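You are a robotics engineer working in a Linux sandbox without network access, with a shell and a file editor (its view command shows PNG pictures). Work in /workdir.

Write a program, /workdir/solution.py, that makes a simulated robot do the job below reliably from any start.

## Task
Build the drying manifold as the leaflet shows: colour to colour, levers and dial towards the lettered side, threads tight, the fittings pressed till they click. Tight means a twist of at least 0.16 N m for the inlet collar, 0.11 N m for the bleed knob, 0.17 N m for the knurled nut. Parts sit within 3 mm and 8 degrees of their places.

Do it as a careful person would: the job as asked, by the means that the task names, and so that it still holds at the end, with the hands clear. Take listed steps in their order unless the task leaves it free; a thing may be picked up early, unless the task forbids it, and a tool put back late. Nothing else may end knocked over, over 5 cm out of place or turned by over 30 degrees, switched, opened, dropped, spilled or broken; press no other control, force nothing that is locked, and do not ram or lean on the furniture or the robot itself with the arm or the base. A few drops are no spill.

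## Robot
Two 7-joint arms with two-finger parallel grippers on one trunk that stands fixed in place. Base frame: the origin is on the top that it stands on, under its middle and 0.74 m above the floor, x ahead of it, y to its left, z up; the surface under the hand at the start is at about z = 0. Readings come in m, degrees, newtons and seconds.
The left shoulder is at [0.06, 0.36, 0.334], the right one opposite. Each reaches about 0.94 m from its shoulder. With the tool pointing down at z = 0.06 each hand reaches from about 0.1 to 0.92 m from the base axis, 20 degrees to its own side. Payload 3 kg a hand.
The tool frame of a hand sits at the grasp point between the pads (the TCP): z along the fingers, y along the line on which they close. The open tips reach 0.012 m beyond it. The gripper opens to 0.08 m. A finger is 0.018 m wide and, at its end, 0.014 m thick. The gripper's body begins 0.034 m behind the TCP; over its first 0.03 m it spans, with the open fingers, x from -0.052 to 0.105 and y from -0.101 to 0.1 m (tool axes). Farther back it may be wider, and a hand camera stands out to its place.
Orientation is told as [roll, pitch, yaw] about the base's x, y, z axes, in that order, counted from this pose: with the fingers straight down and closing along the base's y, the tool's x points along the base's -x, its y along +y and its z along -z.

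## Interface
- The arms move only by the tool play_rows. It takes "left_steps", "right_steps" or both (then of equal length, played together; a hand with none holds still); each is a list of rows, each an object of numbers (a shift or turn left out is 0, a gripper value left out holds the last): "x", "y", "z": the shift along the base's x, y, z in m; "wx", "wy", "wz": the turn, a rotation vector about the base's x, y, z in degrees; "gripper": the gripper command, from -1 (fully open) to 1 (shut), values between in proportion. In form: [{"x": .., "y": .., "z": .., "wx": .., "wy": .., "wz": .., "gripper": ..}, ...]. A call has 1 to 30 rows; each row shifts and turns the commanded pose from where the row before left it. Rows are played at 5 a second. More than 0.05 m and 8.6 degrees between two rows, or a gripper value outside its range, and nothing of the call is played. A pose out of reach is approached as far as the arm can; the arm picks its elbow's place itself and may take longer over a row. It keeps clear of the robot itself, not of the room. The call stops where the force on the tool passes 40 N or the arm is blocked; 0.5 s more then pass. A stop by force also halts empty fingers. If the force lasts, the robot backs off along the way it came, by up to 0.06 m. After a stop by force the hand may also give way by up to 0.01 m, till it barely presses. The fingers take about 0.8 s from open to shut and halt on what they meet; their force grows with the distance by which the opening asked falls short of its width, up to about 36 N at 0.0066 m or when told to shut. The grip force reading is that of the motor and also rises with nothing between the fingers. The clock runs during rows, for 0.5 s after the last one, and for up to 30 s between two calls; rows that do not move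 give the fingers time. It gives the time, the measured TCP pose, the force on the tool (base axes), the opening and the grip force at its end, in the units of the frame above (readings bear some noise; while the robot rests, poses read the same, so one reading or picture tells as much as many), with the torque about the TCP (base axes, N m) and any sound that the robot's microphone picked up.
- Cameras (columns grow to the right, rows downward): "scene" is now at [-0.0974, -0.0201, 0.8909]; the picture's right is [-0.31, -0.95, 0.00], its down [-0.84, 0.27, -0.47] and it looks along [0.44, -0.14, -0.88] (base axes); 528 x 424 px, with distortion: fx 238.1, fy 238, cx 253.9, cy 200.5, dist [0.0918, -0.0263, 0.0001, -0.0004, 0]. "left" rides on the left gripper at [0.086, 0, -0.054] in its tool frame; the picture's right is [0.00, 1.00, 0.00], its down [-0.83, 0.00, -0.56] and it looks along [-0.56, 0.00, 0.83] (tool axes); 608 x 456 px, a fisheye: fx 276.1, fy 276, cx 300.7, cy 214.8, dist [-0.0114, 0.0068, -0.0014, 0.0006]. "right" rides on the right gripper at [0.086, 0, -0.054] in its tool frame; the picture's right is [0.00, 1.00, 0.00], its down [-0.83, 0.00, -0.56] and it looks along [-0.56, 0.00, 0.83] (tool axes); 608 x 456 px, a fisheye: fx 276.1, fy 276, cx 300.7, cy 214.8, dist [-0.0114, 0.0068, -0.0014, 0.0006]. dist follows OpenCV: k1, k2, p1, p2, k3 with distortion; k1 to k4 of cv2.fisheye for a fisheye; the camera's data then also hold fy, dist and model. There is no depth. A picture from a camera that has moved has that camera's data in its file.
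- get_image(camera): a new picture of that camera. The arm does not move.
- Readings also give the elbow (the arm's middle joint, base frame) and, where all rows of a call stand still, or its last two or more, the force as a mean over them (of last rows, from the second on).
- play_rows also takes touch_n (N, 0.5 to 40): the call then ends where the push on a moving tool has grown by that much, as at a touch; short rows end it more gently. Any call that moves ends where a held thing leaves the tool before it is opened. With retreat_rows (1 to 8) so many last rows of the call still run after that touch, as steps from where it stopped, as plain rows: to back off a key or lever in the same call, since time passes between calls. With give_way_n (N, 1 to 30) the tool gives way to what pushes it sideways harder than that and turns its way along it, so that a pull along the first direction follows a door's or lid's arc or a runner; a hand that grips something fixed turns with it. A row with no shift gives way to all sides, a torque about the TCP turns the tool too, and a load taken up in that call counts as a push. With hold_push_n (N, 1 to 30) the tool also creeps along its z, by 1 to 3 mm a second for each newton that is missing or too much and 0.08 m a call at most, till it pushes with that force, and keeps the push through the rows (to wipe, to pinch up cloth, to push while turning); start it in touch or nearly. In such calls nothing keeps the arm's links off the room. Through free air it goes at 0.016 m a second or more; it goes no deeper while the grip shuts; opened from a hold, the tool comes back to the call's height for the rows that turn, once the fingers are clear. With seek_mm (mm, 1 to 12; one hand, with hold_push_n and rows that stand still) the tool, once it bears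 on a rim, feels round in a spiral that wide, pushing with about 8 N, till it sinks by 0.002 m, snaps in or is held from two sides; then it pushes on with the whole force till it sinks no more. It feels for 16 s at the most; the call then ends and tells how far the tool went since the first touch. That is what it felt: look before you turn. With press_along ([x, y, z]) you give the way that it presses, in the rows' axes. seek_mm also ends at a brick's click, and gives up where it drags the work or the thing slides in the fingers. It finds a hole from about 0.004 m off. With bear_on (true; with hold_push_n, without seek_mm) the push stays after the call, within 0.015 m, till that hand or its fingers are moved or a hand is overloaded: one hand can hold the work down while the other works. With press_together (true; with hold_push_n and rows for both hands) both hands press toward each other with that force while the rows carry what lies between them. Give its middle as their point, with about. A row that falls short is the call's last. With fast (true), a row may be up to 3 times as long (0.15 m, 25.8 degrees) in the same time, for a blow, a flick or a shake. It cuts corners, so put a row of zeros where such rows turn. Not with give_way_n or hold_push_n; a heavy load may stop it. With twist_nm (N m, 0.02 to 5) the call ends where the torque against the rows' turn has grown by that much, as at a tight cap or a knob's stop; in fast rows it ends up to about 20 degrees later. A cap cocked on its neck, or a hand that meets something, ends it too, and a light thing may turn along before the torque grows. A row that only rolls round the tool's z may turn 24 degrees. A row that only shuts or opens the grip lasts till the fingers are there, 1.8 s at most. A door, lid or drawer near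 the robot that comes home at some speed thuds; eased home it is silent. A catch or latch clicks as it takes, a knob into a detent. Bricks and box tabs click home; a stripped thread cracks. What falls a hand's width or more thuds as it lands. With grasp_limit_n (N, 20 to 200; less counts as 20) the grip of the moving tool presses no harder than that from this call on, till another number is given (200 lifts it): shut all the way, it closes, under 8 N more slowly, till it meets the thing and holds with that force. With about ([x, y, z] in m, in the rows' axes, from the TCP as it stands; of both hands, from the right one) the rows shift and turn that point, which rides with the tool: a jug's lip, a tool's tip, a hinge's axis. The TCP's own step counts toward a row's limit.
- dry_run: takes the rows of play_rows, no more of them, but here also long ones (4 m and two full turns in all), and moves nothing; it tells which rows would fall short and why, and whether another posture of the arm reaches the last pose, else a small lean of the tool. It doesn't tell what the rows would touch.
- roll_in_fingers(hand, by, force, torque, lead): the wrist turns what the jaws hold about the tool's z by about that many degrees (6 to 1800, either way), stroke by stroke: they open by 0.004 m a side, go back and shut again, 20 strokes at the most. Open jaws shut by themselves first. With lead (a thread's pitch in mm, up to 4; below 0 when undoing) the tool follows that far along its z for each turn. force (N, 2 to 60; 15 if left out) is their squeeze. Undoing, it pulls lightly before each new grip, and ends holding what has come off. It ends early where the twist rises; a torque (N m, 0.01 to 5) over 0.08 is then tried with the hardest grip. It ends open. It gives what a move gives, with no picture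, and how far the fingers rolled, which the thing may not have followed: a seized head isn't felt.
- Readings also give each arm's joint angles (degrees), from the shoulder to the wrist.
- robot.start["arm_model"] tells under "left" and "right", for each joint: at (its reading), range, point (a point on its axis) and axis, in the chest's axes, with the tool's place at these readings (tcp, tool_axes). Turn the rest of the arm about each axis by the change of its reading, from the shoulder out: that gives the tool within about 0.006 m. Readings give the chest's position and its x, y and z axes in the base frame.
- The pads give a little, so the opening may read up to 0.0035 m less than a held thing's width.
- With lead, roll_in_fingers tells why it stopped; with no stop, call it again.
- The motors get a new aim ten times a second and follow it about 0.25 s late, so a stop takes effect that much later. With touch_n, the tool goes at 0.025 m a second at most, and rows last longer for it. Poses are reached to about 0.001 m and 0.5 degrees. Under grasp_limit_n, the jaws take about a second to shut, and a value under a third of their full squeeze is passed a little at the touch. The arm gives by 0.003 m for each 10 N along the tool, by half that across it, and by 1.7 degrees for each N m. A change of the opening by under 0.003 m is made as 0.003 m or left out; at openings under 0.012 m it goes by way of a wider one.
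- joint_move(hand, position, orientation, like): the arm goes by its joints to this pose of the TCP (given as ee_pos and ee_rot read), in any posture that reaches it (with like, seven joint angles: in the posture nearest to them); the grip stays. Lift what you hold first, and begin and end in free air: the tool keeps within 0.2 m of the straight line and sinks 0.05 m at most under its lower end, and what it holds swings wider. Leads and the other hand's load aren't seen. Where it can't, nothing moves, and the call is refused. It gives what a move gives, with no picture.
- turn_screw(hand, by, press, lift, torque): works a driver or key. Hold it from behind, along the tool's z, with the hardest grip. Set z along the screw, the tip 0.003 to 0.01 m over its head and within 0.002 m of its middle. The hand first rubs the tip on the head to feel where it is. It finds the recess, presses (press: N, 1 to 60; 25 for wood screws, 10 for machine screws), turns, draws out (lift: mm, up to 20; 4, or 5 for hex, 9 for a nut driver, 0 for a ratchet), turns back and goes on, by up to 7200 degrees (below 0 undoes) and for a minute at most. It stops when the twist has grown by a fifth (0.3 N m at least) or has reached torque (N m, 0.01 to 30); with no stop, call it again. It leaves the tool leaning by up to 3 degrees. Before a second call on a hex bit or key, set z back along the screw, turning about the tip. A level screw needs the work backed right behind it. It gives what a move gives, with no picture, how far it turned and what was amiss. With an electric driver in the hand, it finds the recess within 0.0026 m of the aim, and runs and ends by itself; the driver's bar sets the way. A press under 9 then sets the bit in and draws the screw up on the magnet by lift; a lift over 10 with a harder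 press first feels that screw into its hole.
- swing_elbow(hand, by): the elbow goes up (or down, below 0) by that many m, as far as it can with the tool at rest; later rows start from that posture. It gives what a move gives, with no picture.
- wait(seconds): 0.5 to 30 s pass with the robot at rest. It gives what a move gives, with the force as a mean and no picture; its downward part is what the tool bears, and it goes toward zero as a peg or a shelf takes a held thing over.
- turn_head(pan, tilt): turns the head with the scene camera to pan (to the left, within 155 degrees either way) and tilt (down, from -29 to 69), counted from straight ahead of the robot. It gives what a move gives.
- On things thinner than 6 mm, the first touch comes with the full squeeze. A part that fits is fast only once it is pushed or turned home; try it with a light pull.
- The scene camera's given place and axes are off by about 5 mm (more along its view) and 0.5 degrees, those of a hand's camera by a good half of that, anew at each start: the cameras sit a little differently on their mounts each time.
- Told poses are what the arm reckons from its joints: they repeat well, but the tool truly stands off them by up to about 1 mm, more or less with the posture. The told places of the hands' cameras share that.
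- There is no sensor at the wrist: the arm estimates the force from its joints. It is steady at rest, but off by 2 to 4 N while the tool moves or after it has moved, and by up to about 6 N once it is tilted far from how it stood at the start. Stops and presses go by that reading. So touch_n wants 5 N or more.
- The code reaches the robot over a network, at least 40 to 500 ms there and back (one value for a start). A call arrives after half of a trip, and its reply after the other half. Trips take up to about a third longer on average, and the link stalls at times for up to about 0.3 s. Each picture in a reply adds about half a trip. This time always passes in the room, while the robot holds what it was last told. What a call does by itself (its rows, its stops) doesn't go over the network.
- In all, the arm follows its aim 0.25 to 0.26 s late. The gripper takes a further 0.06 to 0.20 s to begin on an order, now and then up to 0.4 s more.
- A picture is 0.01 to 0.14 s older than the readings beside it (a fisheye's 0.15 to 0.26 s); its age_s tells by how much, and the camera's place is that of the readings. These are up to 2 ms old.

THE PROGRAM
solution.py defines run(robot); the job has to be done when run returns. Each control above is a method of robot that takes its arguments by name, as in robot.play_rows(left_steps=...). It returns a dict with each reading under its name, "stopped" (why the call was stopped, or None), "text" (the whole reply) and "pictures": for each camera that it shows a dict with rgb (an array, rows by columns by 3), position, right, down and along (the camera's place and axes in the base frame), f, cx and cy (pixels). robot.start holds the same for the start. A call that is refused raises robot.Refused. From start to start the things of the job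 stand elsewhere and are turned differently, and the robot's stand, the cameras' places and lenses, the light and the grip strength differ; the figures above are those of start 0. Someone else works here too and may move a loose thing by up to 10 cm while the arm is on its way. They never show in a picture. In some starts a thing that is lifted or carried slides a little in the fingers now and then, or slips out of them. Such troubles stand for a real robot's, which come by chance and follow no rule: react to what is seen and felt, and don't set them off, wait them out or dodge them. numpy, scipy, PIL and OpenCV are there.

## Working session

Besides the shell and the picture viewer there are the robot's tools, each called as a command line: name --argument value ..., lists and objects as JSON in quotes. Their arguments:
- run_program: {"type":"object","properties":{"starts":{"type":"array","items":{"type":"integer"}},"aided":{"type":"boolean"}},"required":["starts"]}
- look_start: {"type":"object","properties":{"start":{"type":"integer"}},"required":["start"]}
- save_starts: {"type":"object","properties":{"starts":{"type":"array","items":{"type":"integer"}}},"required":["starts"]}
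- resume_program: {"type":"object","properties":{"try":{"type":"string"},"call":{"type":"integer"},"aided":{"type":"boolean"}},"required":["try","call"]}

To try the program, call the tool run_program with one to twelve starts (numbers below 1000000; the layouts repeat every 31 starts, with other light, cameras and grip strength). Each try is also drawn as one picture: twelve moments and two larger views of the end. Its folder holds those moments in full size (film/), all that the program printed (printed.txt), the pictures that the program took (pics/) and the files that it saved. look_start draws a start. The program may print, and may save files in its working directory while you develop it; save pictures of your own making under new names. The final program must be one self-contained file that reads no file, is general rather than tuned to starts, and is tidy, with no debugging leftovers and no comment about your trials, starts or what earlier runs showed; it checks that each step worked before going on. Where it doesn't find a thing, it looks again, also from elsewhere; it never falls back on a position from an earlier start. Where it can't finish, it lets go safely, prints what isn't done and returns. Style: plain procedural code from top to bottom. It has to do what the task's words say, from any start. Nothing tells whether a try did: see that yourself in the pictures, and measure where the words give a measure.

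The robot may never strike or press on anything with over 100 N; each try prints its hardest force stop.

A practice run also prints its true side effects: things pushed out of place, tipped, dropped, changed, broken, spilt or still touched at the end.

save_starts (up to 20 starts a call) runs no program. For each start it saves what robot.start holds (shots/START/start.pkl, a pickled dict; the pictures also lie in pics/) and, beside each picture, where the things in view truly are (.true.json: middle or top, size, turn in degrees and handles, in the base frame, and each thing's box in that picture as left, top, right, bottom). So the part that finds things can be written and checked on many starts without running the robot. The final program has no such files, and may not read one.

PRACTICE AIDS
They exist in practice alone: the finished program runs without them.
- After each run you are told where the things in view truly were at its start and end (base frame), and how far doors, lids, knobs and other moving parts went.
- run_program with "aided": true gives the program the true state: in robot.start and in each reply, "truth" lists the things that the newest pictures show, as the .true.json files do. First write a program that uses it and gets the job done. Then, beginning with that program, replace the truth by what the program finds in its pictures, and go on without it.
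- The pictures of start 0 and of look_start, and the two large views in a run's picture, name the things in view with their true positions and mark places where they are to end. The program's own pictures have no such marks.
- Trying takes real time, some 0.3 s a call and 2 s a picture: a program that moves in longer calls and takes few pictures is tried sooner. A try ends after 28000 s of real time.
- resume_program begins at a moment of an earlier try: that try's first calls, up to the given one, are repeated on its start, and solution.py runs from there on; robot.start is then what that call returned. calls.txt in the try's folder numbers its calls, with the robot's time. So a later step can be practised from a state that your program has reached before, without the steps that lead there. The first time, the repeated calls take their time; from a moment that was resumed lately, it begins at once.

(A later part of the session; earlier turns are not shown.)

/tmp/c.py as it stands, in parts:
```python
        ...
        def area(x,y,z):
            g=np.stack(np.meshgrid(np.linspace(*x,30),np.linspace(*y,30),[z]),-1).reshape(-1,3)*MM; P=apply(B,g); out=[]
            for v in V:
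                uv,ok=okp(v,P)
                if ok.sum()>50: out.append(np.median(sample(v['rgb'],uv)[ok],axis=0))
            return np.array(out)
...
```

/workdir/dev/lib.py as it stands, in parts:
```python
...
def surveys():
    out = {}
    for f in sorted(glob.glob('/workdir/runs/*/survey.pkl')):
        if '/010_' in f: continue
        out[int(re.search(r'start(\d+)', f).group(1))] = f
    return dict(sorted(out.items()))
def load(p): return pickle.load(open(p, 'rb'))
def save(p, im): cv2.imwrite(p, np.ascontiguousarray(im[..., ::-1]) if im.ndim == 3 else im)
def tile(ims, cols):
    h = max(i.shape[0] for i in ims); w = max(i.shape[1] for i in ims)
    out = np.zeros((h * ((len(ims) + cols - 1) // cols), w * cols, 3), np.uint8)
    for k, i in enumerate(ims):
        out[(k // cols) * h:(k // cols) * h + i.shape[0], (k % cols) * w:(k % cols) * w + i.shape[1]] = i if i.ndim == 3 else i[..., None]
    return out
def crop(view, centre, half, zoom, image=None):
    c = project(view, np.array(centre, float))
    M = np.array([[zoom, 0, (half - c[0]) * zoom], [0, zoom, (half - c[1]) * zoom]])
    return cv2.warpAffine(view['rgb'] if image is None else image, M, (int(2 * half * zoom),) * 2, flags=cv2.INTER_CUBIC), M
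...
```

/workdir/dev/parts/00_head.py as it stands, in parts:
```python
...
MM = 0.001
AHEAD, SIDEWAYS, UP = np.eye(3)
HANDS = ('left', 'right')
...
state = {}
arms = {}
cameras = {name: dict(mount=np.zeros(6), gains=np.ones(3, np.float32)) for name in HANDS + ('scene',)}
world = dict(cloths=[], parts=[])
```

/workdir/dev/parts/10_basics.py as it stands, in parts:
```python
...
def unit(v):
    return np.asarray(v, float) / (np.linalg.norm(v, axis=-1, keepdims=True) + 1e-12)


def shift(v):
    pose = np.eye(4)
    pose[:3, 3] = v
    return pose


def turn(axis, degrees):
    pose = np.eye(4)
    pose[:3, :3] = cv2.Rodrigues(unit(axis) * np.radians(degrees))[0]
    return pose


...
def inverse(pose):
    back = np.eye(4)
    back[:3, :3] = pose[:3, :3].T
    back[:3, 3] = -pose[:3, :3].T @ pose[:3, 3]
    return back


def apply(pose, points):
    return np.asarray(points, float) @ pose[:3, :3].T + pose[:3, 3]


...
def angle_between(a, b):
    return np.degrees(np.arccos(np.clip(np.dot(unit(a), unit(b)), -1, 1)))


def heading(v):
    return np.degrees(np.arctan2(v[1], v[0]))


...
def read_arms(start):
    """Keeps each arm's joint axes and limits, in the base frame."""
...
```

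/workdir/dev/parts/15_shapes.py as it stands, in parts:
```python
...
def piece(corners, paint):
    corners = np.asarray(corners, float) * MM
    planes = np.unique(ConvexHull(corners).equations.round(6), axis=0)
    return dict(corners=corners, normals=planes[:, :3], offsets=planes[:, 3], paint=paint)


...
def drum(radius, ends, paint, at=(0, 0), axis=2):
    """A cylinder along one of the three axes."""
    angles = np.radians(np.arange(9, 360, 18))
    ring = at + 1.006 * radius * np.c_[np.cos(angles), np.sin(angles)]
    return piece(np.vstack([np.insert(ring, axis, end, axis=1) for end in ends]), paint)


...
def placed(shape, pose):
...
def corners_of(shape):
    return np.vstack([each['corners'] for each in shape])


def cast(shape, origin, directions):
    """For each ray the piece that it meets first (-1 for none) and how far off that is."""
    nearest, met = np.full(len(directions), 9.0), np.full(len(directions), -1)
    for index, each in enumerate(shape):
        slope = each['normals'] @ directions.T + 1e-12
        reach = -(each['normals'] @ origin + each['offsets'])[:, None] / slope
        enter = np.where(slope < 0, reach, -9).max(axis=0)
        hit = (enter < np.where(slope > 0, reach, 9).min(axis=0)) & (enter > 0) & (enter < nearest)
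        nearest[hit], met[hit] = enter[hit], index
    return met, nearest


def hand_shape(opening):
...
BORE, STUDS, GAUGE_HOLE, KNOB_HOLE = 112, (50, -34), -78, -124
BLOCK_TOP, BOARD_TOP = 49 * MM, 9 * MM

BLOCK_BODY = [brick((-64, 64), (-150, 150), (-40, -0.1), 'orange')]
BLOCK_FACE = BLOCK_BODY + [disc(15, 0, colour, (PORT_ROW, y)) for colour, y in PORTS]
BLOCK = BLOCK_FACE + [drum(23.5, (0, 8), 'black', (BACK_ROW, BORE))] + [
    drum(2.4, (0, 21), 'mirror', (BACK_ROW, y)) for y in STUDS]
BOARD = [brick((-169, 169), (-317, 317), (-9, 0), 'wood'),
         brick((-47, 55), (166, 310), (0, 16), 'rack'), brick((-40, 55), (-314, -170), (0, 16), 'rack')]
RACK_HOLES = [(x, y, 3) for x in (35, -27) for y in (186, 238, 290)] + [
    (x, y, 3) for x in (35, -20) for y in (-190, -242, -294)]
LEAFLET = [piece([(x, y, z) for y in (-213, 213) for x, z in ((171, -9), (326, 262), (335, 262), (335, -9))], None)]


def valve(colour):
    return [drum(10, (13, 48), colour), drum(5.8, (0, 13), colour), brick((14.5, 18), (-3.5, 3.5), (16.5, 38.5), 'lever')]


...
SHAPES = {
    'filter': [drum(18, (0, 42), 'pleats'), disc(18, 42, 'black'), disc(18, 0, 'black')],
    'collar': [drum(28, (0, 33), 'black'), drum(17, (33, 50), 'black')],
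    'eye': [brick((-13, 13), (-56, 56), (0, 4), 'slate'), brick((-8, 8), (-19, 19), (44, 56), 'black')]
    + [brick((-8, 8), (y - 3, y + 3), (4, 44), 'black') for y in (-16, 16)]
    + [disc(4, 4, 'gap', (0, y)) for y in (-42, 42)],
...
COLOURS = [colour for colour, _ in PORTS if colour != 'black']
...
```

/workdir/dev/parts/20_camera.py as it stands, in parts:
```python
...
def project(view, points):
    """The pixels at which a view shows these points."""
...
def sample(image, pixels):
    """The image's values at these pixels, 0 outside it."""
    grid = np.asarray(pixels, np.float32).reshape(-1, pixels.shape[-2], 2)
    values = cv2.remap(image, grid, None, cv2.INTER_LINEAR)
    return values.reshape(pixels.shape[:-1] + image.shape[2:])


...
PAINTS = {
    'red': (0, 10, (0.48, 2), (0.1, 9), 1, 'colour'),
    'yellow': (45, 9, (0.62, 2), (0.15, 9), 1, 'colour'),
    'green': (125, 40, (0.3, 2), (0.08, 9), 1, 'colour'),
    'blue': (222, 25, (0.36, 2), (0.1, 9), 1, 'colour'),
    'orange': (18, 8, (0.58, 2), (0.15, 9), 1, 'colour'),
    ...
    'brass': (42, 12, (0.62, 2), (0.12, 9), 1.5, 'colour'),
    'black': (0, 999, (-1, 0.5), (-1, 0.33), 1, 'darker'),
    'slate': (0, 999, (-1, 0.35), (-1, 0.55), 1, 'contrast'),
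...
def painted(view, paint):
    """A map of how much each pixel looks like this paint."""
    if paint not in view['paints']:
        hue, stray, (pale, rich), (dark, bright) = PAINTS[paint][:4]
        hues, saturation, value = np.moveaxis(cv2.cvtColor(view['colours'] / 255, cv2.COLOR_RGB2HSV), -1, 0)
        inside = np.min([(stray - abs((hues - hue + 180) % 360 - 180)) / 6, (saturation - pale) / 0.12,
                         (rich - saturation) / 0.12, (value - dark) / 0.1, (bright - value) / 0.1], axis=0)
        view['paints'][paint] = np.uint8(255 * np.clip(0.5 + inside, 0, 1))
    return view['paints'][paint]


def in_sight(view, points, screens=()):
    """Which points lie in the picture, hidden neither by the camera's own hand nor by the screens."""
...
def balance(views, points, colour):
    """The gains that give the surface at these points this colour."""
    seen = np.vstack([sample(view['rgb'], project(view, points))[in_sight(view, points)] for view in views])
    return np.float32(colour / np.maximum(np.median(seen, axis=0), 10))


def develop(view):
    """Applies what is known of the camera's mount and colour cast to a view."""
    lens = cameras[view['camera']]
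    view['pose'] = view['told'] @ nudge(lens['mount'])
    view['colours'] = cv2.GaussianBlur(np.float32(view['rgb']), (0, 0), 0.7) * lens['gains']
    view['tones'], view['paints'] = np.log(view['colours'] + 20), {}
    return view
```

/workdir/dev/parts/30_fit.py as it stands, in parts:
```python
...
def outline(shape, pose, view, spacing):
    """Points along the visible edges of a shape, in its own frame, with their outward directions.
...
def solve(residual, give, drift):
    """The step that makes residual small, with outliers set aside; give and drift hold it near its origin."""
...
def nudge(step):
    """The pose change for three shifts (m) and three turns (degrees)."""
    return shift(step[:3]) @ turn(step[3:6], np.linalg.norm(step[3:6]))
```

View /tmp/a.png

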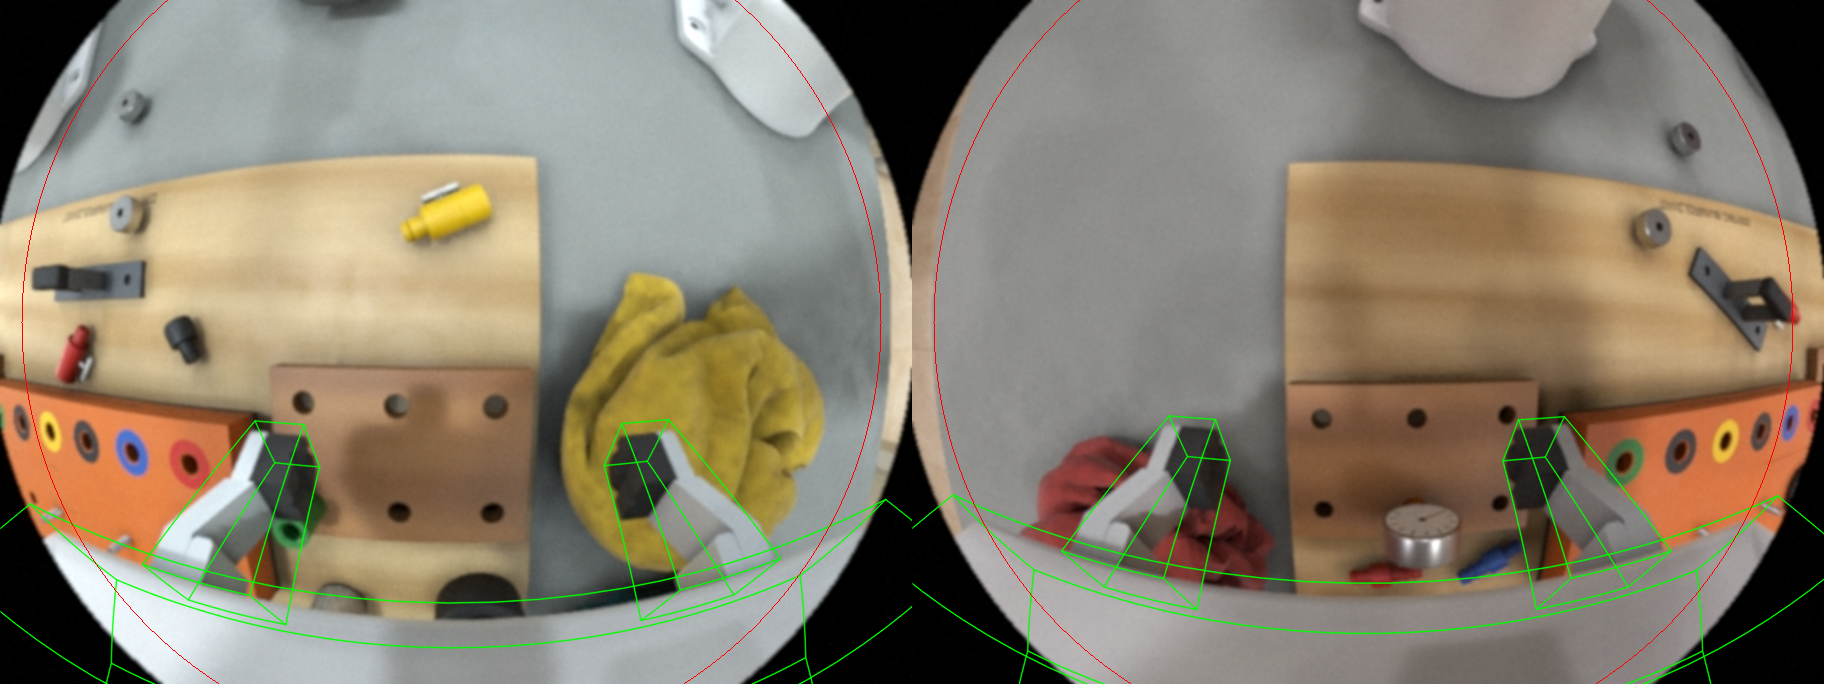

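```bash
cd /workdir && cat >> dev/parts/30_fit.py <<'E'


def marks(shape, pose, view, screens, spacing):
    """The edge points of a shape that a view can show: in the shape's frame, as pixels, normals and paints."""
    points, outward, inside, outside = outline(shape, pose, view, spacing)
    paints = np.array([each['paint'] for each in shape] + [''])
    keep = (paints[inside] != paints[outside]) & in_sight(view, apply(pose, points + MM * outward), screens)
    pixels = project(view, apply(pose, points[keep]))
    normals = project(view, apply(pose, points[keep] + 0.1 * MM * outward[keep])) - pixels
    return points[keep], pixels, unit(normals), paints[inside][keep]


def edge_strength(view, paint, pixels, normals, margin):
    """How much these pixels look like the border of something of this paint, from 0 up."""
    inner, outer = pixels - margin * normals, pixels + margin * normals
    step = sample(view['tones'], outer) - sample(view['tones'], inner)
    kind = PAINTS[paint][5]
    strength = np.maximum(step.sum(axis=-1) / 1.73, 0) if kind == 'darker' else np.linalg.norm(step, axis=-1)
    strength = strength * sample(painted(view, paint), inner - normals) / 255
    if kind == 'colour':
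        strength = strength * (1 - sample(painted(view, paint), outer + normals) / 300)
    return strength


def edges(shape, pose, view, screens, reach):
    """The shape's edge points with the pixels where the view shows them, their normals and their weights."""
    points, pixels, normals, paints = marks(shape, pose, view, screens, size_of(shape) / 30)
    offsets = np.arange(-reach, reach + 0.1, 0.5)
    weights = np.zeros(len(points))
    for paint in set(paints):
        own = paints == paint
        across = normals[own][:, None]
        strength = edge_strength(view, paint, pixels[own][:, None] + offsets[:, None] * across, across, 1)
        best = (strength * (1 - 0.5 * (offsets / reach) ** 2)).argmax(axis=1)
        near = strength * (abs(offsets - offsets[best][:, None]) < 1.6)
        peak = np.maximum(near - 0.6 * near.max(axis=1, keepdims=True), 0)
        pixels[own] += across[:, 0] * (peak @ offsets / (peak.sum(axis=1) + 1e-9))[:, None]
        weights[own] = np.clip(near.max(axis=1) / 0.25 - 0.15, 0, 1) * min(1, PAINTS[paint][4])
    return points, pixels, normals, weights


def misfit(view, pose, found):
    points, pixels, normals, weights = found
    return ((project(view, apply(pose, points)) - pixels) * normals).sum(axis=1) * weights


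def refine(shape, pose, views, screens, give, reaches=(6, 4, 3, 2), axes=np.eye(4)):
    """The pose moved so that the shape's edges meet those in the views.

    give tells how far it may go along and round each of the axes, in m and degrees."""
    about = shift(apply(pose, middle_of(shape)) - axes[:3, 3]) @ axes
    moved, drift = lambda step: about @ nudge(step) @ inverse(about) @ pose, np.zeros(6)
    for reach in reaches:
        found = [edges(shape, moved(drift), view, screens, reach) for view in views]
        drift = drift + solve(lambda step: np.concatenate(
            [misfit(view, moved(drift + step), each) for view, each in zip(views, found)]), np.array(give), drift)
    return moved(drift)


def likeness(shape, pose, views, screens, shifts=np.zeros((1, 3)), slack=0.0):
    """How well the views show the shape at this pose, from 0 to 1, for each of the shifts."""
    middle = apply(pose, middle_of(shape))
    agreed, asked = np.zeros(len(shifts)), 12.0
    for view in views:
        _, pixels, normals, paints = marks(shape, pose, view, screens, size_of(shape) / 14)
        slide = project(view, middle + shifts) - project(view, middle)
        margin = 1.5 + slack * view['f'] / np.linalg.norm(middle - view['pose'][:3, 3])
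        for paint in set(paints):
            own = paints == paint
            spots = pixels[own] + slide[:, None]
            along = normals[own] @ [[0, 1], [-1, 0]] * margin
            clutter = np.linalg.norm(sample(view['tones'], spots + along) - sample(view['tones'], spots - along), axis=-1)
            strength = edge_strength(view, paint, spots, normals[own], margin) - 0.6 * clutter
            agreed += PAINTS[paint][4] * np.clip(strength / 0.3, 0, 1).sum(axis=1)
            asked += PAINTS[paint][4] * own.sum()
    return agreed / asked


def search(shape, poses, views, screens, span, step):
    """For each pose the best of its shifts on a level grid, with its likeness; the best first."""
    line = np.arange(-span, span + step / 2, step)
    shifts = np.array([(x, y, 0) for x in line for y in line])
    results = []
    for pose in poses:
        scores = likeness(shape, pose, views, screens, shifts, step / 2)
        results.append((scores.max(), shift(shifts[scores.argmax()]) @ pose))
    return sorted(results, key=lambda result: -result[0])
E
python - <<'E'
s=open('/workdir/dev/parts/15_shapes.py').read()
s=s.replace('''def cast(''','''def middle_of(shape):
    corners = corners_of(shape)
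    return (corners.min(axis=0) + corners.max(axis=0)) / 2


def size_of(shape):
    return min(np.linalg.norm(np.ptp(corners_of(shape), axis=0)), 0.1)


def cast(''')
open('/workdir/dev/parts/15_shapes.py','w').write(s)
E
cat > dev/parts/35_bench.py <<'E'


# ---------------------------------------------------------------- the block, the board and what stands round them

def level_grid(middle, half_x, half_y, cell):
    xs, ys = np.arange(-half_x, half_x, cell), np.arange(-half_y, half_y, cell)
    return middle + np.stack(np.broadcast_arrays(xs[:, None], ys[None], 0), axis=-1)


def sight_kit(view):
    """The rough poses of the block and the board in the head's picture, or None."""
    table = level_grid(np.array([0.42, 0, BLOCK_TOP]), 0.3, 0.65, 4 * MM)
    cameras['scene']['gains'] = balance([view], table[::5, ::5].reshape(-1, 3), np.array([135, 135, 128]))
    develop(view)
    orange = cv2.GaussianBlur(np.float32(sample(painted(view, 'orange'), project(view, table))), (0, 0), 14)
    middle = table.reshape(-1, 3)[orange.argmax()]
    score, block = search(BLOCK_FACE, [shift(middle) @ turn(UP, yaw) for yaw in range(0, 360, 4)],
                          [view], [], 0.06, 5 * MM)[0]
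    if score < 0.35:
        return None
    block = refine(BLOCK_FACE, block, [view], [], (0.01, 0.01, 1e-6, 1e-3, 1e-3, 4), (3, 2, 2))
    beneath = shift([block[0, 3], block[1, 3], BOARD_TOP])
    board = search(BOARD, [beneath @ turn(UP, yaw) for yaw in range(-40, 41, 2)], [view],
                   placed(BLOCK_BODY, block), 0.12, 5 * MM)[0][1]
    return block, refine(BOARD, board, [view], placed(BLOCK_BODY, block), (0.01, 0.01, 1e-6, 1e-3, 1e-3, 2), (3, 2, 2))


def calibrate(hand, views, block):
    """Finds the hand camera's colour cast and true mount from its views of the block; gives the block's pose."""
    lens = cameras[hand]
    wood = apply(block, [(x, y, BOARD_TOP - BLOCK_TOP) for x in (-0.11, -0.095, 0.095, 0.11)
                         for y in np.arange(-0.3, 0.3, 0.01)])
    lens['gains'] = balance(views, wood, np.array([170, 144, 104]))
    for view in views:
        develop(view)
    block = search(BLOCK_FACE, [block @ turn(UP, yaw) for yaw in (-3, -1.5, 0, 1.5, 3)], views, [], 0.024, 3 * MM)[0][1]
    give, drift = np.array([5 * MM] * 3 + [0.6] * 3 + [0.01, 0.01, 0.7 * MM, 0.1, 0.1, 3]), np.zeros(12)

    def mounted(step):
        return [dict(view, pose=view['told'] @ nudge(step[:6])) for view in views]

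    for reach in (9, 7, 5, 3, 2.5, 2.5):
        found = [edges(BLOCK_FACE, block @ nudge(drift[6:]), view, [], reach) for view in mounted(drift)]
        drift = drift + solve(lambda step: np.concatenate(
            [misfit(view, block @ nudge((drift + step)[6:]), each) for view, each in zip(mounted(drift + step), found)]),
            give, drift)
    lens['mount'] = drift[:6]
    for view in views:
        develop(view)
    return block @ nudge(drift[6:])
E
cat >> dev/lib.py <<'E'
def draw(im, M, view, shape, pose, colour=(0, 255, 0), screens=()):
    _, px, n, p = marks(shape, pose, view, screens, size_of(shape) / 25)
    for q in px @ M[:, :2].T + M[:, 2]: cv2.circle(im, tuple(np.int32(q * 16)), 10, colour, -1, cv2.LINE_AA, 4)
    return im
def fresh(d):
    for c in cameras.values(): c['mount'] = np.zeros(6); c['gains'] = np.ones(3, np.float32)
    world.update(cloths=[], parts=[])
    for v in d['views']:
        if 'hand' not in v: v['hand'] = placed(hand_shape(v['opening'])[:3], v['tool']) if v['camera'] in HANDS else []
        develop(v)
    state['reading'] = d['start']; read_arms(d['start'])
np.set_printoptions(suppress=True, linewidth=200, precision=2)
E
cat > dev/t_bench.py <<'E'
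exec(open('/workdir/dev/lib.py').read())
for k,f in surveys().items():
    d=load(f); fresh(d); t0=time.time()
    t=[t for t in d['truth'] if t['name']=='manifold block'][0]; c=np.array(t['centre'])
    r=sight_kit(d['views'][0])
    if r is None: print(k,'none'); continue
    out=[k,(r[0][:2,3]-c[:2])*1000,round(heading(r[0][:3,0]),1),round(likeness(BLOCK_FACE,r[0],d['views'][:1],[])[0],2),(r[1][:2,3]-c[:2])*1000,round(heading(r[1][:3,0]),1)]
    for h in HANDS:
        V=[v for v in d['views'] if v['camera']==h]
        B=calibrate(h,V,r[0]); out+=[h,cameras[h]['mount'][:3]*1000,(B[:2,3]-c[:2])*1000,round(likeness(BLOCK_FACE,B,V,[])[0],2)]
    b=refine(BOARD,r[1],d['views'][1:],placed(BLOCK_BODY,B),(0.01,0.01,1e-6,1e-3,1e-3,2),(16,10,6,3))
    print(*out,(b[:2,3]-c[:2])*1000,round(heading(b[:3,0]),1),round(time.time()-t0,1))
E
python dev/t_bench.py
```

```text
0 [-1.26 -2.79] -0.0 0.66 [-45.42  -2.87] -0.1 left [-1.82  3.22  0.45] [ 0.1  -0.14] 0.89 right [0.78 1.72 4.84] [-0.71  0.5 ] 0.89 [-47.17  -0.19] -0.1 12.0
1 [13.99  5.53] -0.3 0.69 [-31.74   7.25] -0.2 left [-2.4   1.93 -4.53] [0.21 0.94] 0.89 right [-0.44 -0.63  5.76] [-0.6  -0.65] 0.85 [-47.31  -0.12] 0.0 11.0
2 [ 0.69 -1.91] 0.1 0.71 [-43.41  -3.64] 0.0 left [-3.29  1.3   2.65] [-0.03  0.43] 0.83 right [ 1.41 -0.64 -0.77] [ 0.13 -0.48] 0.89 [-47.01  -0.31] -0.1 13.0
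3 [  6.19 -12.51] -0.1 0.66 [-38.14 -13.8 ] -0.2 left [1.78 0.65 3.97] [ 0.02 -0.35] 0.86 right [1.91 1.26 2.94] [-0.84 -0.04] 0.91 [-47.34  -0.54] -0.1 11.8
4 [5.67 5.74] 0.3 0.6 [-43.89   9.91] 0.0 left [-2.71  1.34 -2.25] [-0.49 -0.21] 0.91 right [ 0.05 -3.37  2.29] [0.3  0.41] 0.89 [-47.23  -0.73] 0.1 11.7
5 [2.6  5.21] -0.2 0.67 [-43.47   6.23] -0.2 left [0.7  0.17 0.17] [-0.01  0.06] 0.8 right [-2.75  0.63 -2.21] [ 0.75 -0.11] 0.9 [-46.41  -0.39] 0.0 12.4
6 [9.62 0.27] -0.2 0.67 [-36.68   0.24] -0.5 left [ 0.8  -0.23 -0.43] [0.45 0.17] 0.92 right [ 1.25  0.16 -2.83] [0.1  0.18] 0.89 [-46.91  -0.21] 0.0 11.7
7 [8.29 6.45] 0.3 0.6 [-37.73   5.2 ] 0.2 left [-1.21  1.02 -2.41] [ 0.25 -0.33] 0.91 right [ 3.58 -1.96  1.3 ] [-0.57  0.59] 0.89 [-47.07  -0.57] -0.1 11.7
8 [-1.79 -2.18] 0.0 0.66 [-46.4   -1.83] 0.0 left [-2.61  3.03  2.48] [-0.43 -0.14] 0.89 right [-1.06  3.17  3.3 ] [-0.73  0.27] 0.9 [-47.32   0.08] -0.1 12.1
9 [6.28 7.72] 0.6 0.66 [-39.1    8.44] 0.6 left [ 3.08 -3.12 -4.78] [0.26 0.73] 0.85 right [-0.42  1.04 -3.46] [-0.28 -0.35] 0.85 [-47.03   0.12] -0.0 12.4
10 [1.09 1.9 ] 0.1 0.57 [-43.61   2.5 ] 0.2 left [0.44 3.19 4.  ] [-0.23 -0.49] 0.88 right [1.35 0.8  4.46] [-0.68  0.44] 0.87 [-47.38  -0.13] -0.0 11.1
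11 [9.88 0.75] 0.6 0.65 [-35.88   0.67] 0.5 left [0.26 2.91 0.97] [-0.47 -0.2 ] 0.88 right [4.6  0.35 3.42] [-0.24  1.57] 0.86 [-47.22  -0.49] 0.0 11.5
12 [12.37 -2.51] -0.4 0.61 [-34.27  -0.32] -0.4 left [0.83 3.6  0.13] [0.88 1.42] 0.86 right [-3.33 -0.99 -2.96] [-0.44 -0.67] 0.88 [-46.82  -0.04] -0.1 12.4
13 [ 6.63 -8.81] 0.7 0.6 [-40.84  -4.85] 0.7 left [-0.61 -0.55  1.46] [-0.25  0.55] 0.9 right [-1.5   2.46 -1.27] [ 0.18 -0.26] 0.88 [-46.84   0.12] 0.0 10.8
14 [ 2.34 -2.23] -0.9 0.63 [-42.42  -1.16] -0.5 left [-2.39  2.7   2.1 ] [0.28 0.33] 0.89 right [ 0.38  0.41 -5.45] [-0.42 -0.45] 0.9 [-46.89  -0.33] -0.0 11.3
```

```bash
cd /workdir && python - <<'E'
s=open('/workdir/dev/parts/35_bench.py').read()
a=s.index("    give, drift = np.array([5 * MM]"); b=s.index("    lens['mount'] = drift[:6]")
s=s[:a]+'''    give, drift = np.array([5 * MM] * 3 + [0.6] * 3 + [0.01, 0.01, 0.7 * MM, 0.1, 0.1, 3, 1]), np.zeros(13)

    def mounted(unknowns):
        return [dict(view, pose=view['told'] @ nudge(unknowns)) for view in views]

    def residual(unknowns):
        return np.concatenate([misfit(view, block @ nudge(unknowns[6:]), each) + unknowns[12] * each[3]
                               for view, each in zip(mounted(unknowns), found)])

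    for reach in (9, 7, 5, 3, 2.5, 2.5):
        found = [edges(BLOCK_FACE, block @ nudge(drift[6:]), view, [], reach) for view in mounted(drift)]
        drift = drift + solve(lambda step: residual(drift + step), give, drift)
'''+s[b:]
s+='''

def fixtures():
    """Everything that stands on the table, but for the parts."""
    return (placed(BOARD + LEAFLET, world['board']) + placed(BLOCK, world['block']) + world['cloths']
            + [each for hand in HANDS for each in placed(ARM_FOOT, shift(arms[hand]['points'][0] * (1, 1, 0)))])


def near(pieces, point, distance):
    return [each for each in pieces if (each['normals'] @ point + each['offsets']).max() < distance]


def heights(pieces, points):
    """The height of the topmost piece over each point; 0 where there is only the table."""
    top = np.zeros(points.shape[:-1])
    for each in pieces:
        low, high = each['corners'].min(axis=0), each['corners'].max(axis=0)
        over = (points[..., 0] >= low[0]) & (points[..., 0] <= high[0]) & (points[..., 1] >= low[1]) & (points[..., 1] <= high[1])
        rise = each['normals'][:, 2:] + 1e-9
        level = -(each['normals'][:, :2] @ points[over][:, :2].T + each['offsets'][:, None]) / rise
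        upper = np.where(rise > 0, level, 9).min(axis=0)
        top[over] = np.maximum(top[over], upper * (upper > np.where(rise < 0, level, -9).max(axis=0)))
    return top


def gathered(views, image_of, points, screens=()):
    """What each view shows at these points, NaN where it doesn't show them."""
    flat = points.reshape(-1, 3)
    layers = []
    for view in views:
        values = np.float32(sample(image_of(view), project(view, points)))
        values[~in_sight(view, flat, screens).reshape(points.shape[:-1])] = np.nan
        layers.append(values)
    return np.ma.masked_invalid(layers)


def find_cloths(views):
    """Convex pieces round the large coloured things beside the board, their heights found by parallax."""
    grid = level_grid(world['board'][:3, 3], 0.3, 0.56, 4 * MM)
    free = heights(fixtures(), grid) == 0
    rich = gathered(views, lambda view: painted(view, 'coloured'), grid, fixtures()).mean(axis=0).filled(0) > 200
    count, labels = cv2.connectedComponents(cv2.morphologyEx(np.uint8(rich & free), cv2.MORPH_OPEN, np.ones((8, 8))))
    cloths, levels = [], np.arange(0, 0.1, 4 * MM)
    for label in range(1, count):
        rows, columns = np.nonzero(labels == label)
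        box = np.s_[rows.min():rows.max() + 1, columns.min():columns.max() + 1]
        nearest = sorted(views, key=lambda view: np.linalg.norm(view['pose'][:3, 3] - grid[box].mean(axis=(0, 1))))[:6]
        unlike = []
        for level in levels:
            seen = gathered(nearest, lambda view: view['detail'], grid[box] + UP * level)
            spread = (seen.var(axis=0, ddof=1) / ((seen ** 2).mean(axis=0) + 1e-4)).filled(1)
            unlike.append(cv2.GaussianBlur(np.float32(spread), (0, 0), 3))
        top = levels[cv2.medianBlur(np.uint8(np.argmin(unlike, axis=0)), 7)]
        state.setdefault('dbg', []).append((box, top * (labels[box] == label), np.min(unlike, axis=0)))
    return cloths
'''
open('/workdir/dev/parts/35_bench.py','w').write(s)
s=open('/workdir/dev/parts/15_shapes.py').read()
s=s.replace('''

def valve(''','''ARM_FOOT = [drum(62, (0, 400), None), piece([(x, y * side, z) for side in (1, -1) for x, y, z in (
    (74, 30, 0), (45, 72, 0), (-150, 97, 0), (62, 25, 140), (25, 62, 140), (-150, 70, 110))], None)]


def valve(''',1)
open('/workdir/dev/parts/15_shapes.py','w').write(s)
s=open('/workdir/dev/parts/20_camera.py').read()
s=s.replace("""    'black': (0""","""    'coloured': (0, 999, (0.3, 2), (0.05, 9), 1, 'colour'),
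    'black': (0""")
s=s.replace("""    return view
""","""    grey = view['tones'].mean(axis=2)
    view['detail'] = cv2.GaussianBlur(grey, (0, 0), 1.5) - cv2.GaussianBlur(grey, (0, 0), 6)
    return view
""")
open('/workdir/dev/parts/20_camera.py','w').write(s)
E
cat > dev/t_cache.py <<'E'
exec(open('/workdir/dev/lib.py').read())
from multiprocessing import Pool
def one(kf):
    k,f=kf
    d=load(f); fresh(d)
    t=[t for t in d['truth'] if t['name']=='manifold block'][0]; c=np.array(t['centre'])
    r=sight_kit(d['views'][0]); out=[k]
    for h in HANDS:
        V=[v for v in d['views'] if v['camera']==h]
        B=calibrate(h,V,r[0]); out+=[h,cameras[h]['mount'][:3]*1000,(B[:2,3]-c[:2])*1000,round(likeness(BLOCK_FACE,B,V,[])[0],2)]
    b=refine(BOARD,r[1],d['views'][1:],placed(BLOCK_BODY,B),(0.01,0.01,1e-6,1e-3,1e-3,2),(16,10,6,3))
    pickle.dump(dict(cameras=cameras,block=B,board=b),open(f'/workdir/dev/cache/{k}.pkl','wb'))
    print(*out,flush=True)
if __name__=='__main__':
    os.makedirs('/workdir/dev/cache',exist_ok=True)
    Pool(2).map(one,[(k,f) for k,f in surveys().items() if len(sys.argv)<2 or str(k) in sys.argv[1:]],1)
E
cat >> dev/lib.py <<'E'
def cached(k):
    d = load(surveys()[k]); fresh(d); c = load(f'/workdir/dev/cache/{k}.pkl')
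    cameras.update(c['cameras']); world.update(block=c['block'], board=c['board'])
    for v in d['views']: develop(v)
    return d
E
export OMP_NUM_THREADS=1 OPENBLAS_NUM_THREADS=1; time python dev/t_cache.py
cat > /tmp/cl.py <<'E'
exec(open('/workdir/dev/lib.py').read())
ims=[]
for k in (0,2,6,9,14,11):
    d=cached(k); state['dbg']=[]; t=time.time(); find_cloths(d['views'][1:]); print(time.time()-t)
    im=np.zeros((150,280)); q=np.ones((150,280))
    for box,top,u in state['dbg']: im[box]=np.maximum(im[box],top); q[box]=u; print(k,np.percentile(top[top>0],[10,50,90]) if top.any() else 0)
    ims+=[cv2.resize(cv2.applyColorMap(np.uint8(im*2550),cv2.COLORMAP_JET)[::-1,::-1,::-1],None,fx=2,fy=2),cv2.resize(np.uint8(np.clip(q,0,1)*255)[::-1,::-1],None,fx=2,fy=2)]
save('/tmp/a.png',tile(ims[::2]+ims[1::2][:3],3))
E
python /tmp/cl.py
```

```text
0 left [-1.35  3.18  0.06] [ 0.15 -0.04] 0.88 right [0.53 1.72 4.7 ] [-0.65  0.39] 0.89
1 left [-2.04  1.86 -4.85] [0.28 1.04] 0.88 right [-0.69 -0.59  5.6 ] [-0.54 -0.78] 0.84
2 left [-2.71  0.94  2.24] [0.12 0.51] 0.82 right [ 1.13 -0.72 -0.98] [ 0.2  -0.64] 0.89
3 left [2.16 0.63 3.77] [ 0.07 -0.26] 0.86 right [1.54 1.25 2.81] [-0.78 -0.19] 0.9
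5 left [ 1.19  0.18 -0.15] [0.09 0.18] 0.79 right [-3.16  0.58 -2.48] [ 0.83 -0.29] 0.9
4 left [-2.41  1.33 -2.48] [-0.45 -0.1 ] 0.91 right [-0.21 -3.44  2.12] [0.36 0.27] 0.89
6 left [ 0.98 -0.2  -0.62] [0.49 0.25] 0.92 right [ 0.82 -0.   -2.94] [0.17 0.02] 0.88
7 left [-0.9   0.99 -2.61] [ 0.3  -0.24] 0.91 right [ 3.21 -2.07  1.02] [-0.48  0.39] 0.89
8 left [-2.16  3.02  2.16] [-0.37 -0.09] 0.89 right [-1.25  3.18  2.98] [-0.67  0.15] 0.9
9 left [ 3.82 -3.38 -5.11] [0.29 0.85] 0.84 right [-0.87  0.78 -3.8 ] [-0.2  -0.61] 0.84
10 left [0.95 3.23 3.69] [-0.17 -0.4 ] 0.87 right [1.   0.82 4.26] [-0.6   0.29] 0.87
11 left [0.71 2.83 0.91] [-0.37 -0.11] 0.88 right [3.77 0.03 3.24] [-0.09  1.27] 0.85
12 left [ 1.21  3.61 -0.04] [0.92 1.49] 0.85 right [-3.64 -1.11 -3.23] [-0.36 -0.88] 0.88
13 left [-0.18 -0.59  0.99] [-0.21  0.66] 0.9 right [-1.85  2.34 -1.53] [ 0.25 -0.44] 0.87
14 left [-2.01  2.68  1.88] [0.34 0.43] 0.88 right [-0.07  0.3  -5.77] [-0.32 -0.67] 0.89
2.0138773918151855
0 [0.   0.02 0.05]
0 [0.   0.02 0.06]
0 [0.   0.02 0.03]
1.936997413635254
2 [0.   0.02 0.05]
2 [0.01 0.03 0.06]
2 [0.01 0.02 0.04]
1.9665989875793457
6 [0.01 0.03 0.05]
6 [0.   0.03 0.06]
6 [0.01 0.02 0.04]
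1.945258378982544
9 [0.01 0.03 0.06]
9 [0.01 0.03 0.06]
9 [0.01 0.02 0.04]
1.8361706733703613
14 [0.   0.02 0.05]
14 [0.01 0.03 0.06]
14 [0.   0.02 0.04]
1.8959112167358398
11 [0.   0.02 0.04]
11 [0.01 0.03 0.06]
11 [0.01 0.02 0.04]
real	1m41.841s
user	2m51.224s
sys	0m16.096s
```

View /tmp/a.png

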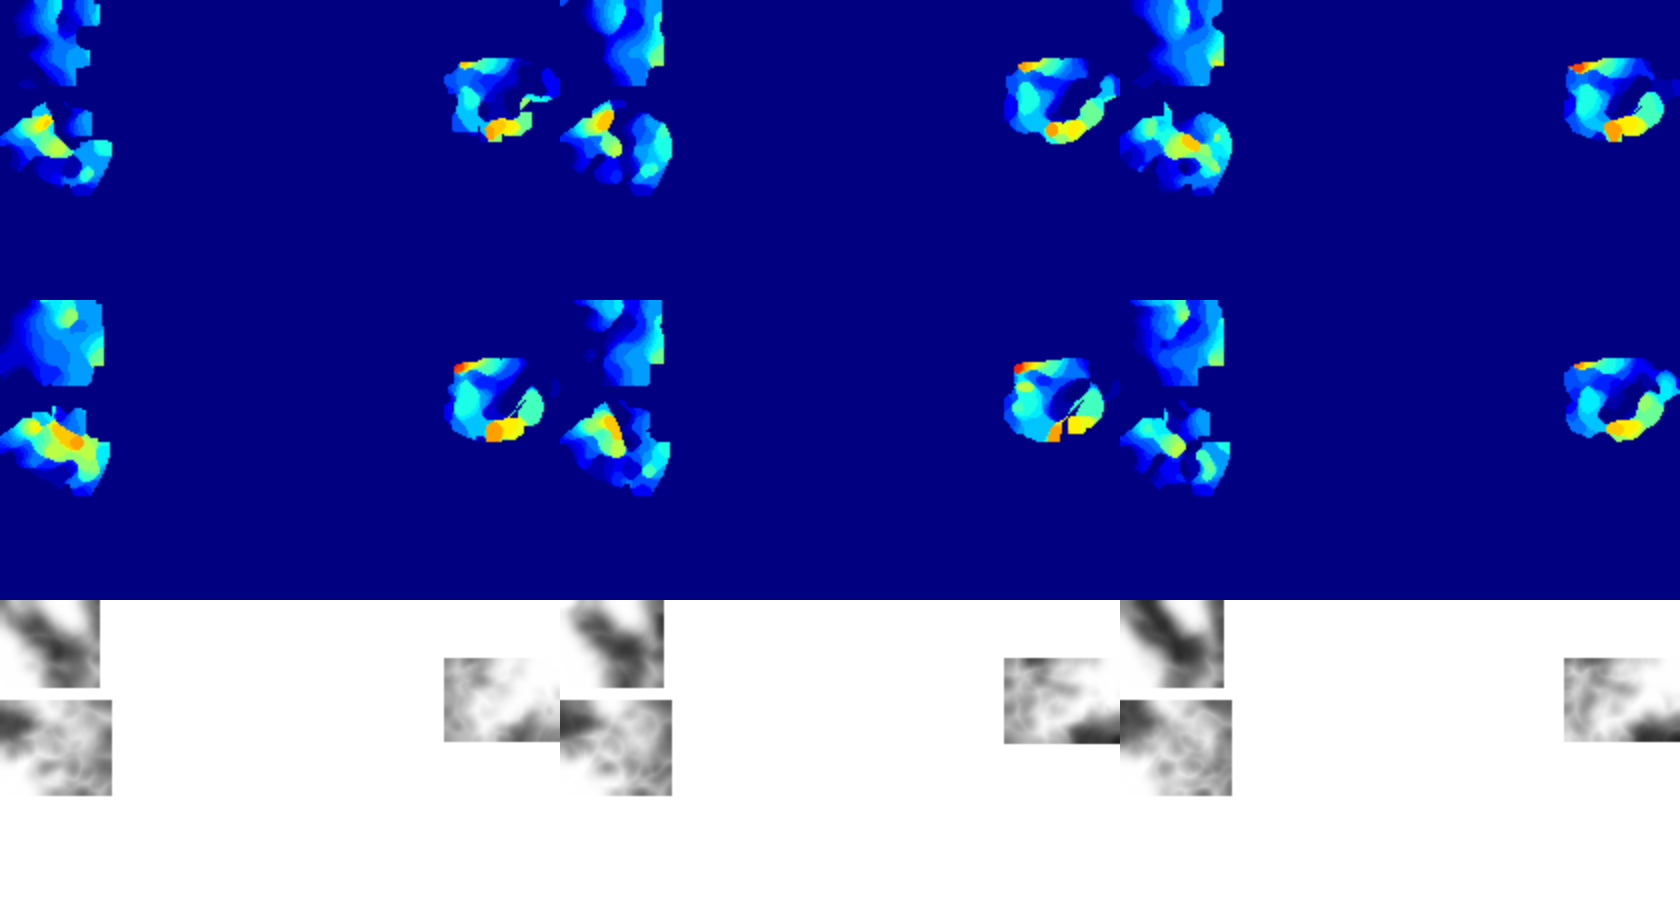

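```bash
cd /workdir && cat > dev/parts/40_parts.py <<'E'


# ---------------------------------------------------------------- finding the parts

def family(kind):
    return kind.split()[-1]


def postures(kind):
    """The ways in which a part can rest on a level surface, as rotations."""
    standing = {'valve': range(0, 360, 45), 'gauge': range(0, 180, 15), 'eye': range(0, 180, 10)}.get(family(kind), [0])
    ways = [turn(UP, yaw) for yaw in standing]
    if kind not in ('eye', 'gauge', 'filter'):
        ways += [turn(UP, yaw) @ turn(AHEAD, 180) for yaw in standing]
    rolls = (68, -68) if family(kind) == 'valve' else (0,)
    return ways + [turn(UP, yaw) @ turn(SIDEWAYS, 90) @ turn(UP, roll) for yaw in range(0, 360, 15) for roll in rolls]


def resting(shape, rotation, point):
    """The pose of a shape that is turned like this and rests on a level surface at point."""
    middle = apply(rotation, middle_of(shape))
    return shift(point - np.r_[middle[:2], apply(rotation, corners_of(shape))[:, 2].min()]) @ rotation


def body(part):
    return placed(SHAPES[part['kind']], part['pose'])


def centre(part):
    return apply(part['pose'], middle_of(SHAPES[part['kind']]))


def surroundings(but=None):
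    return fixtures() + [each for part in world['parts'] if part is not but and part['pose'] is not None
                         for each in body(part)]


def views_of(point, views, screens, count):
    """The nearest views that show the space round a point."""
    ring = point + np.array([(0, 0, 0), (0.012, 0, 0), (-0.012, 0, 0), (0, 0.012, 0), (0, -0.012, 0)])
    showing = [view for view in views if in_sight(view, ring, screens).sum() >= 3]
    return sorted(showing, key=lambda view: np.linalg.norm(view['pose'][:3, 3] - point))[:count]


def cornered(view):
    """A map of where edges of several directions lie close together, as they do on small things."""
    dx, dy = (cv2.Sobel(view['tones'], cv2.CV_32F, *order) / 8 for order in ((1, 0), (0, 1)))
    damping = (dx * dx + dy * dy).sum(axis=2) + 0.06 ** 2
    xx, xy, yy = (cv2.GaussianBlur((a * b).sum(axis=2) / damping, (0, 0), 7) for a, b in ((dx, dx), (dx, dy), (dy, dy)))
    return xx + yy - np.hypot(xx - yy, 2 * xy)


def find_spots(views, middle, half_x, half_y):
    """Points, a little above the surface, where something small may be."""
    grid = level_grid(middle, half_x, half_y, 3 * MM)
    solid = surroundings()
    ground = heights(solid, grid)
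    grid[..., 2] = ground + 0.01
    busy = gathered(views, cornered, grid, solid).mean(axis=0).filled(0)
    busy = cv2.GaussianBlur(np.float32(busy * (ground <= heights(supports(), grid) + MM)), (0, 0), 1.5)
    peaks = (busy >= cv2.dilate(busy, np.ones((11, 11)))) & (busy > 0.05)
    return grid[peaks][np.argsort(-busy[peaks])]


def supports():
    return placed(BOARD, world['board']) + placed(BLOCK_BODY, world['block'])


def settle(kind, pose, views, screens, reaches=(6, 4, 3, 2)):
    """Refines a resting part's pose; it may lean only where it lies over a step."""
    shape = SHAPES[kind]
    ground = heights(supports(), apply(pose, corners_of(shape)))
    lean = (3 * MM, 10, 10) if np.ptp(ground) > 3 * MM and len(views) > 1 else (1e-6, 1e-3, 1e-3)
    return refine(shape, pose, views, screens, (5 * MM, 5 * MM, *lean, 10), reaches)


def best_at(kind, spot, views, screens):
    """The likeliest pose of a part of this kind near a spot, with its likeness."""
    shape = SHAPES[kind]
    ground = heights(supports(), level_grid(spot, 0.013, 0.013, 0.012))
    levels = {level for level in ground.round(4).ravel() if level <= spot[2]}
    poses = [resting(shape, way, np.r_[spot[:2], level]) for level in levels for way in postures(kind)]
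    if max(levels, default=0) > BOARD_TOP + 0.01:
        poses += [resting(shape, way, np.r_[spot[:2], RACK_FLOOR]) for way in postures(kind) if way[2, 2] > 0.9]
    span = 0.012 + size_of(shape) / 4
    found = search(shape, poses, views[:1], screens, span, 3 * MM)
    chosen = [pose for rank, (_, pose) in enumerate(found) if rank < 5 or abs(pose[2, 2]) > 0.9 and rank < 40][:12]
    found = search(shape, chosen, views[:3], screens, 9 * MM, 3 * MM)
    poses = [settle(kind, pose, views, screens) for score, pose in found[:3] if score > 0.6 * found[0][0] > 0.1]
    return max([(likeness(shape, pose, views, screens)[0], pose) for pose in poses],
               key=lambda result: result[0], default=(0, None))


def shows_paint(kind, spot, views, screens):
    paint = {'filter': 'black', 'nut': 'steel', 'knob': 'white', 'gauge': 'steel'}.get(kind, SHAPES[kind][0]['paint'])
    seen = gathered(views[:3], lambda view: painted(view, paint), level_grid(spot, 0.018, 0.018, 3 * MM), screens)
    return (seen > 128).sum(axis=(1, 2)).filled(0).max(initial=0) > 12


def find_parts(views, middle, half_x, half_y):
    """Gives a pose to each part without one that the views show in this area."""
    for plain in (False, True):
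        finds = []
        for spot in find_spots(views, middle, half_x, half_y):
            screens = near(surroundings(), spot, 0.07)
            showing = views_of(spot + UP * 0.01, views, screens, 4)
            for kind in {part['kind'] for part in world['parts'] if part['pose'] is None}:
                if showing and (kind in ('nut', 'knob', 'gauge')) == plain and shows_paint(kind, spot, showing, screens):
                    finds.append((*best_at(kind, spot, showing, screens), kind))
        for score, pose, kind in sorted(finds, key=lambda find: -find[0]):
            if score > 0.1: state.setdefault('finds', []).append((score, pose, kind))
            part = next((part for part in world['parts'] if part['kind'] == kind and part['pose'] is None), None)
            if part and score > LIKE_ENOUGH and not near(surroundings(), apply(pose, SHAPES[kind][0]['corners'].mean(axis=0)), 2 * MM):
                part.update(pose=pose, score=score)
E
python - <<'E'
s=open('/workdir/dev/parts/15_shapes.py').read()
a=s.index('RACK_HOLES'); b=s.index('LEAFLET =')
s=s[:a]+s[b:]
s=s.replace("BLOCK_TOP, BOARD_TOP = 49 * MM, 9 * MM","BLOCK_TOP, BOARD_TOP, RACK_FLOOR = 49 * MM, 9 * MM, 12 * MM\nLIKE_ENOUGH = 0.25")
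open('/workdir/dev/parts/15_shapes.py','w').write(s)
s=open('/workdir/dev/parts/35_bench.py').read()
s=s.replace("        state.setdefault('dbg', []).append((box, top * (labels[box] == label), np.min(unlike, axis=0)))\n","""        foot = grid[box][labels[box] == label] * (1, 1, 0)
        cloths.append(piece(np.vstack([foot, foot + UP * np.maximum(top[labels[box] == label], 0.01)[:, None]]) / MM, None))
""")
s=s.replace("rich = gathered(views, lambda view: painted(view, 'coloured'), grid, fixtures())","rich = gathered(views, lambda view: painted(view, 'coloured'), grid, fixtures())")
open('/workdir/dev/parts/35_bench.py','w').write(s)
E
cat >> dev/lib.py <<'E'
KINDS = ['filter', 'collar', 'eye', 'nut', 'nut', 'knob', 'gauge', 'stopper', 'stopper'] + [c + ' valve' for c in COLOURS] + [c + ' tail' for c in COLOURS]
NAMES = {'filter': 'pleated filter', 'collar': 'inlet collar', 'eye': 'hanging eye', 'nut': 'knurled nut', 'knob': 'bleed knob', 'gauge': 'pressure gauge', 'stopper': 'blanking stopper'}
def true_of(part, truth):
    n = NAMES.get(part['kind'], part['kind'].replace('tail', 'hose tail'))
    ts = [t for t in truth if t['name'] == n]
    if not ts: return None
    return ts[0] if part['pose'] is None else min(ts, key=lambda t: np.linalg.norm(centre(part) - t['centre']))
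E
cat > dev/t_find.py <<'E'
exec(open('/workdir/dev/lib.py').read())
from multiprocessing import Pool
def one(k):
    d=cached(k); V=d['views'][1:]; t0=time.time(); state['finds']=[]
    world['cloths']=find_cloths(V); world['parts']=[dict(kind=x,pose=None) for x in KINDS]
    n=len(find_spots(V,world['board'][:3,3]+[0.02,0,0],0.3,0.4))
    find_parts(V,world['board'][:3,3]+[0.02,0,0],0.3,0.4)
    out=f'{k}: spots {n} {time.time()-t0:.0f}s '; ims=[]
    for p in world['parts']:
        t=true_of(p,d['truth']); nm=''.join(w[:3] for w in p['kind'].split())
        if p['pose'] is None: out+=f'**{nm} MISSING** '; c=np.array(t['centre']) if t else None
        else:
            c=centre(p); tilt=angle_between(p['pose'][:3,2],UP)
            e=np.linalg.norm(c-t['centre'])*1000 if t else 0
            bad=t and (e>2.5 or abs(tilt-t['tilt'])>6)
            rival=max([s for s,P,kk in state['finds'] if kk==p['kind'] and all(np.linalg.norm(apply(P,middle_of(SHAPES[kk]))-centre(q))>0.012 for q in world['parts'] if q['kind']==kk and q['pose'] is not None)],default=0)
            out+=f"{nm} {p['score']*100:.0f}/{rival*100:.0f}"+(f'**({e:.1f},{tilt:.0f}v{t["tilt"]})**' if bad else '')+' '
        if c is not None:
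            sc=near(surroundings(p),c,.07); vs=views_of(c+UP*.01,V,sc,1)
            if vs:
                im,M=crop(vs[0],c,45,1.2)
                if p['pose'] is not None: draw(im,M,vs[0],SHAPES[p['kind']],p['pose'],screens=sc)
                ims.append(label(im,f'{k} {nm}')); continue
        ims.append(np.zeros((108,108,3),np.uint8))
    print(out,flush=True)
    pickle.dump(world,open(f'/workdir/dev/cache/w{k}.pkl','wb'))
    return ims
if __name__=='__main__':
    ks=[int(a) for a in sys.argv[1:]] or list(surveys())
    R=Pool(2).map(one,ks,1)
    save('/tmp/a.png',tile(sum(R[:9],[]),17))
    if len(R)>9: save('/tmp/b.png',tile(sum(R[9:18],[]),17))
E
export OMP_NUM_THREADS=1 OPENBLAS_NUM_THREADS=1; time python dev/t_find.py 0 1 2 4
```

```text
1: spots 76 168s fil 55/45 col 71/35**(2.6,9v12)** eye 81/68 nut 87/60 nut 81/60 kno 76/65 gau 78/46 sto 78/42 sto 72/42 redval 74/50 bluval 74/51 yelval 85/46 greval 73/32 redtai 72/60 blutai 68/47 yeltai 83/52 gretai 67/57 
0: spots 87 185s fil 62/47**(1.5,8v0)** col 71/39**(9.0,0v0)** eye 43/82**(300.7,83v0)** nut 84/62 nut 65/62 kno 78/50**(4.0,0v0)** gau 79/74**(25.2,91v90)** sto 78/38 sto 73/38 redval 79/49**(0.9,84v90)** bluval 72/47 yelval 83/48 greval 70/34**(4.3,89v90)** redtai 69/69 blutai 64/47 yeltai 80/52 gretai 75/50 
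2: spots 77 214s fil 61/55 col 75/49**(9.0,0v0)** eye 84/52 nut 88/53 nut 82/53 kno 77/47 gau 73/45 sto 85/43 sto 74/43 redval 76/51 bluval 76/46**(7.3,90v90)** yelval 85/52 greval 52/20 redtai 60/59 blutai 78/57 yeltai 83/58 gretai 62/37 
4: spots 72 213s fil 60/38 col 67/49 eye 80/51 nut 87/54 nut 59/54 kno 78/73 gau 35/44 sto 88/41 sto 79/41 redval 79/58 bluval 77/41 yelval 88/41 greval 83/37 redtai 72/57 blutai 80/61 yeltai 84/56 gretai 83/55 
real	6m39.786s
user	11m58.780s
sys	0m4.934s
```

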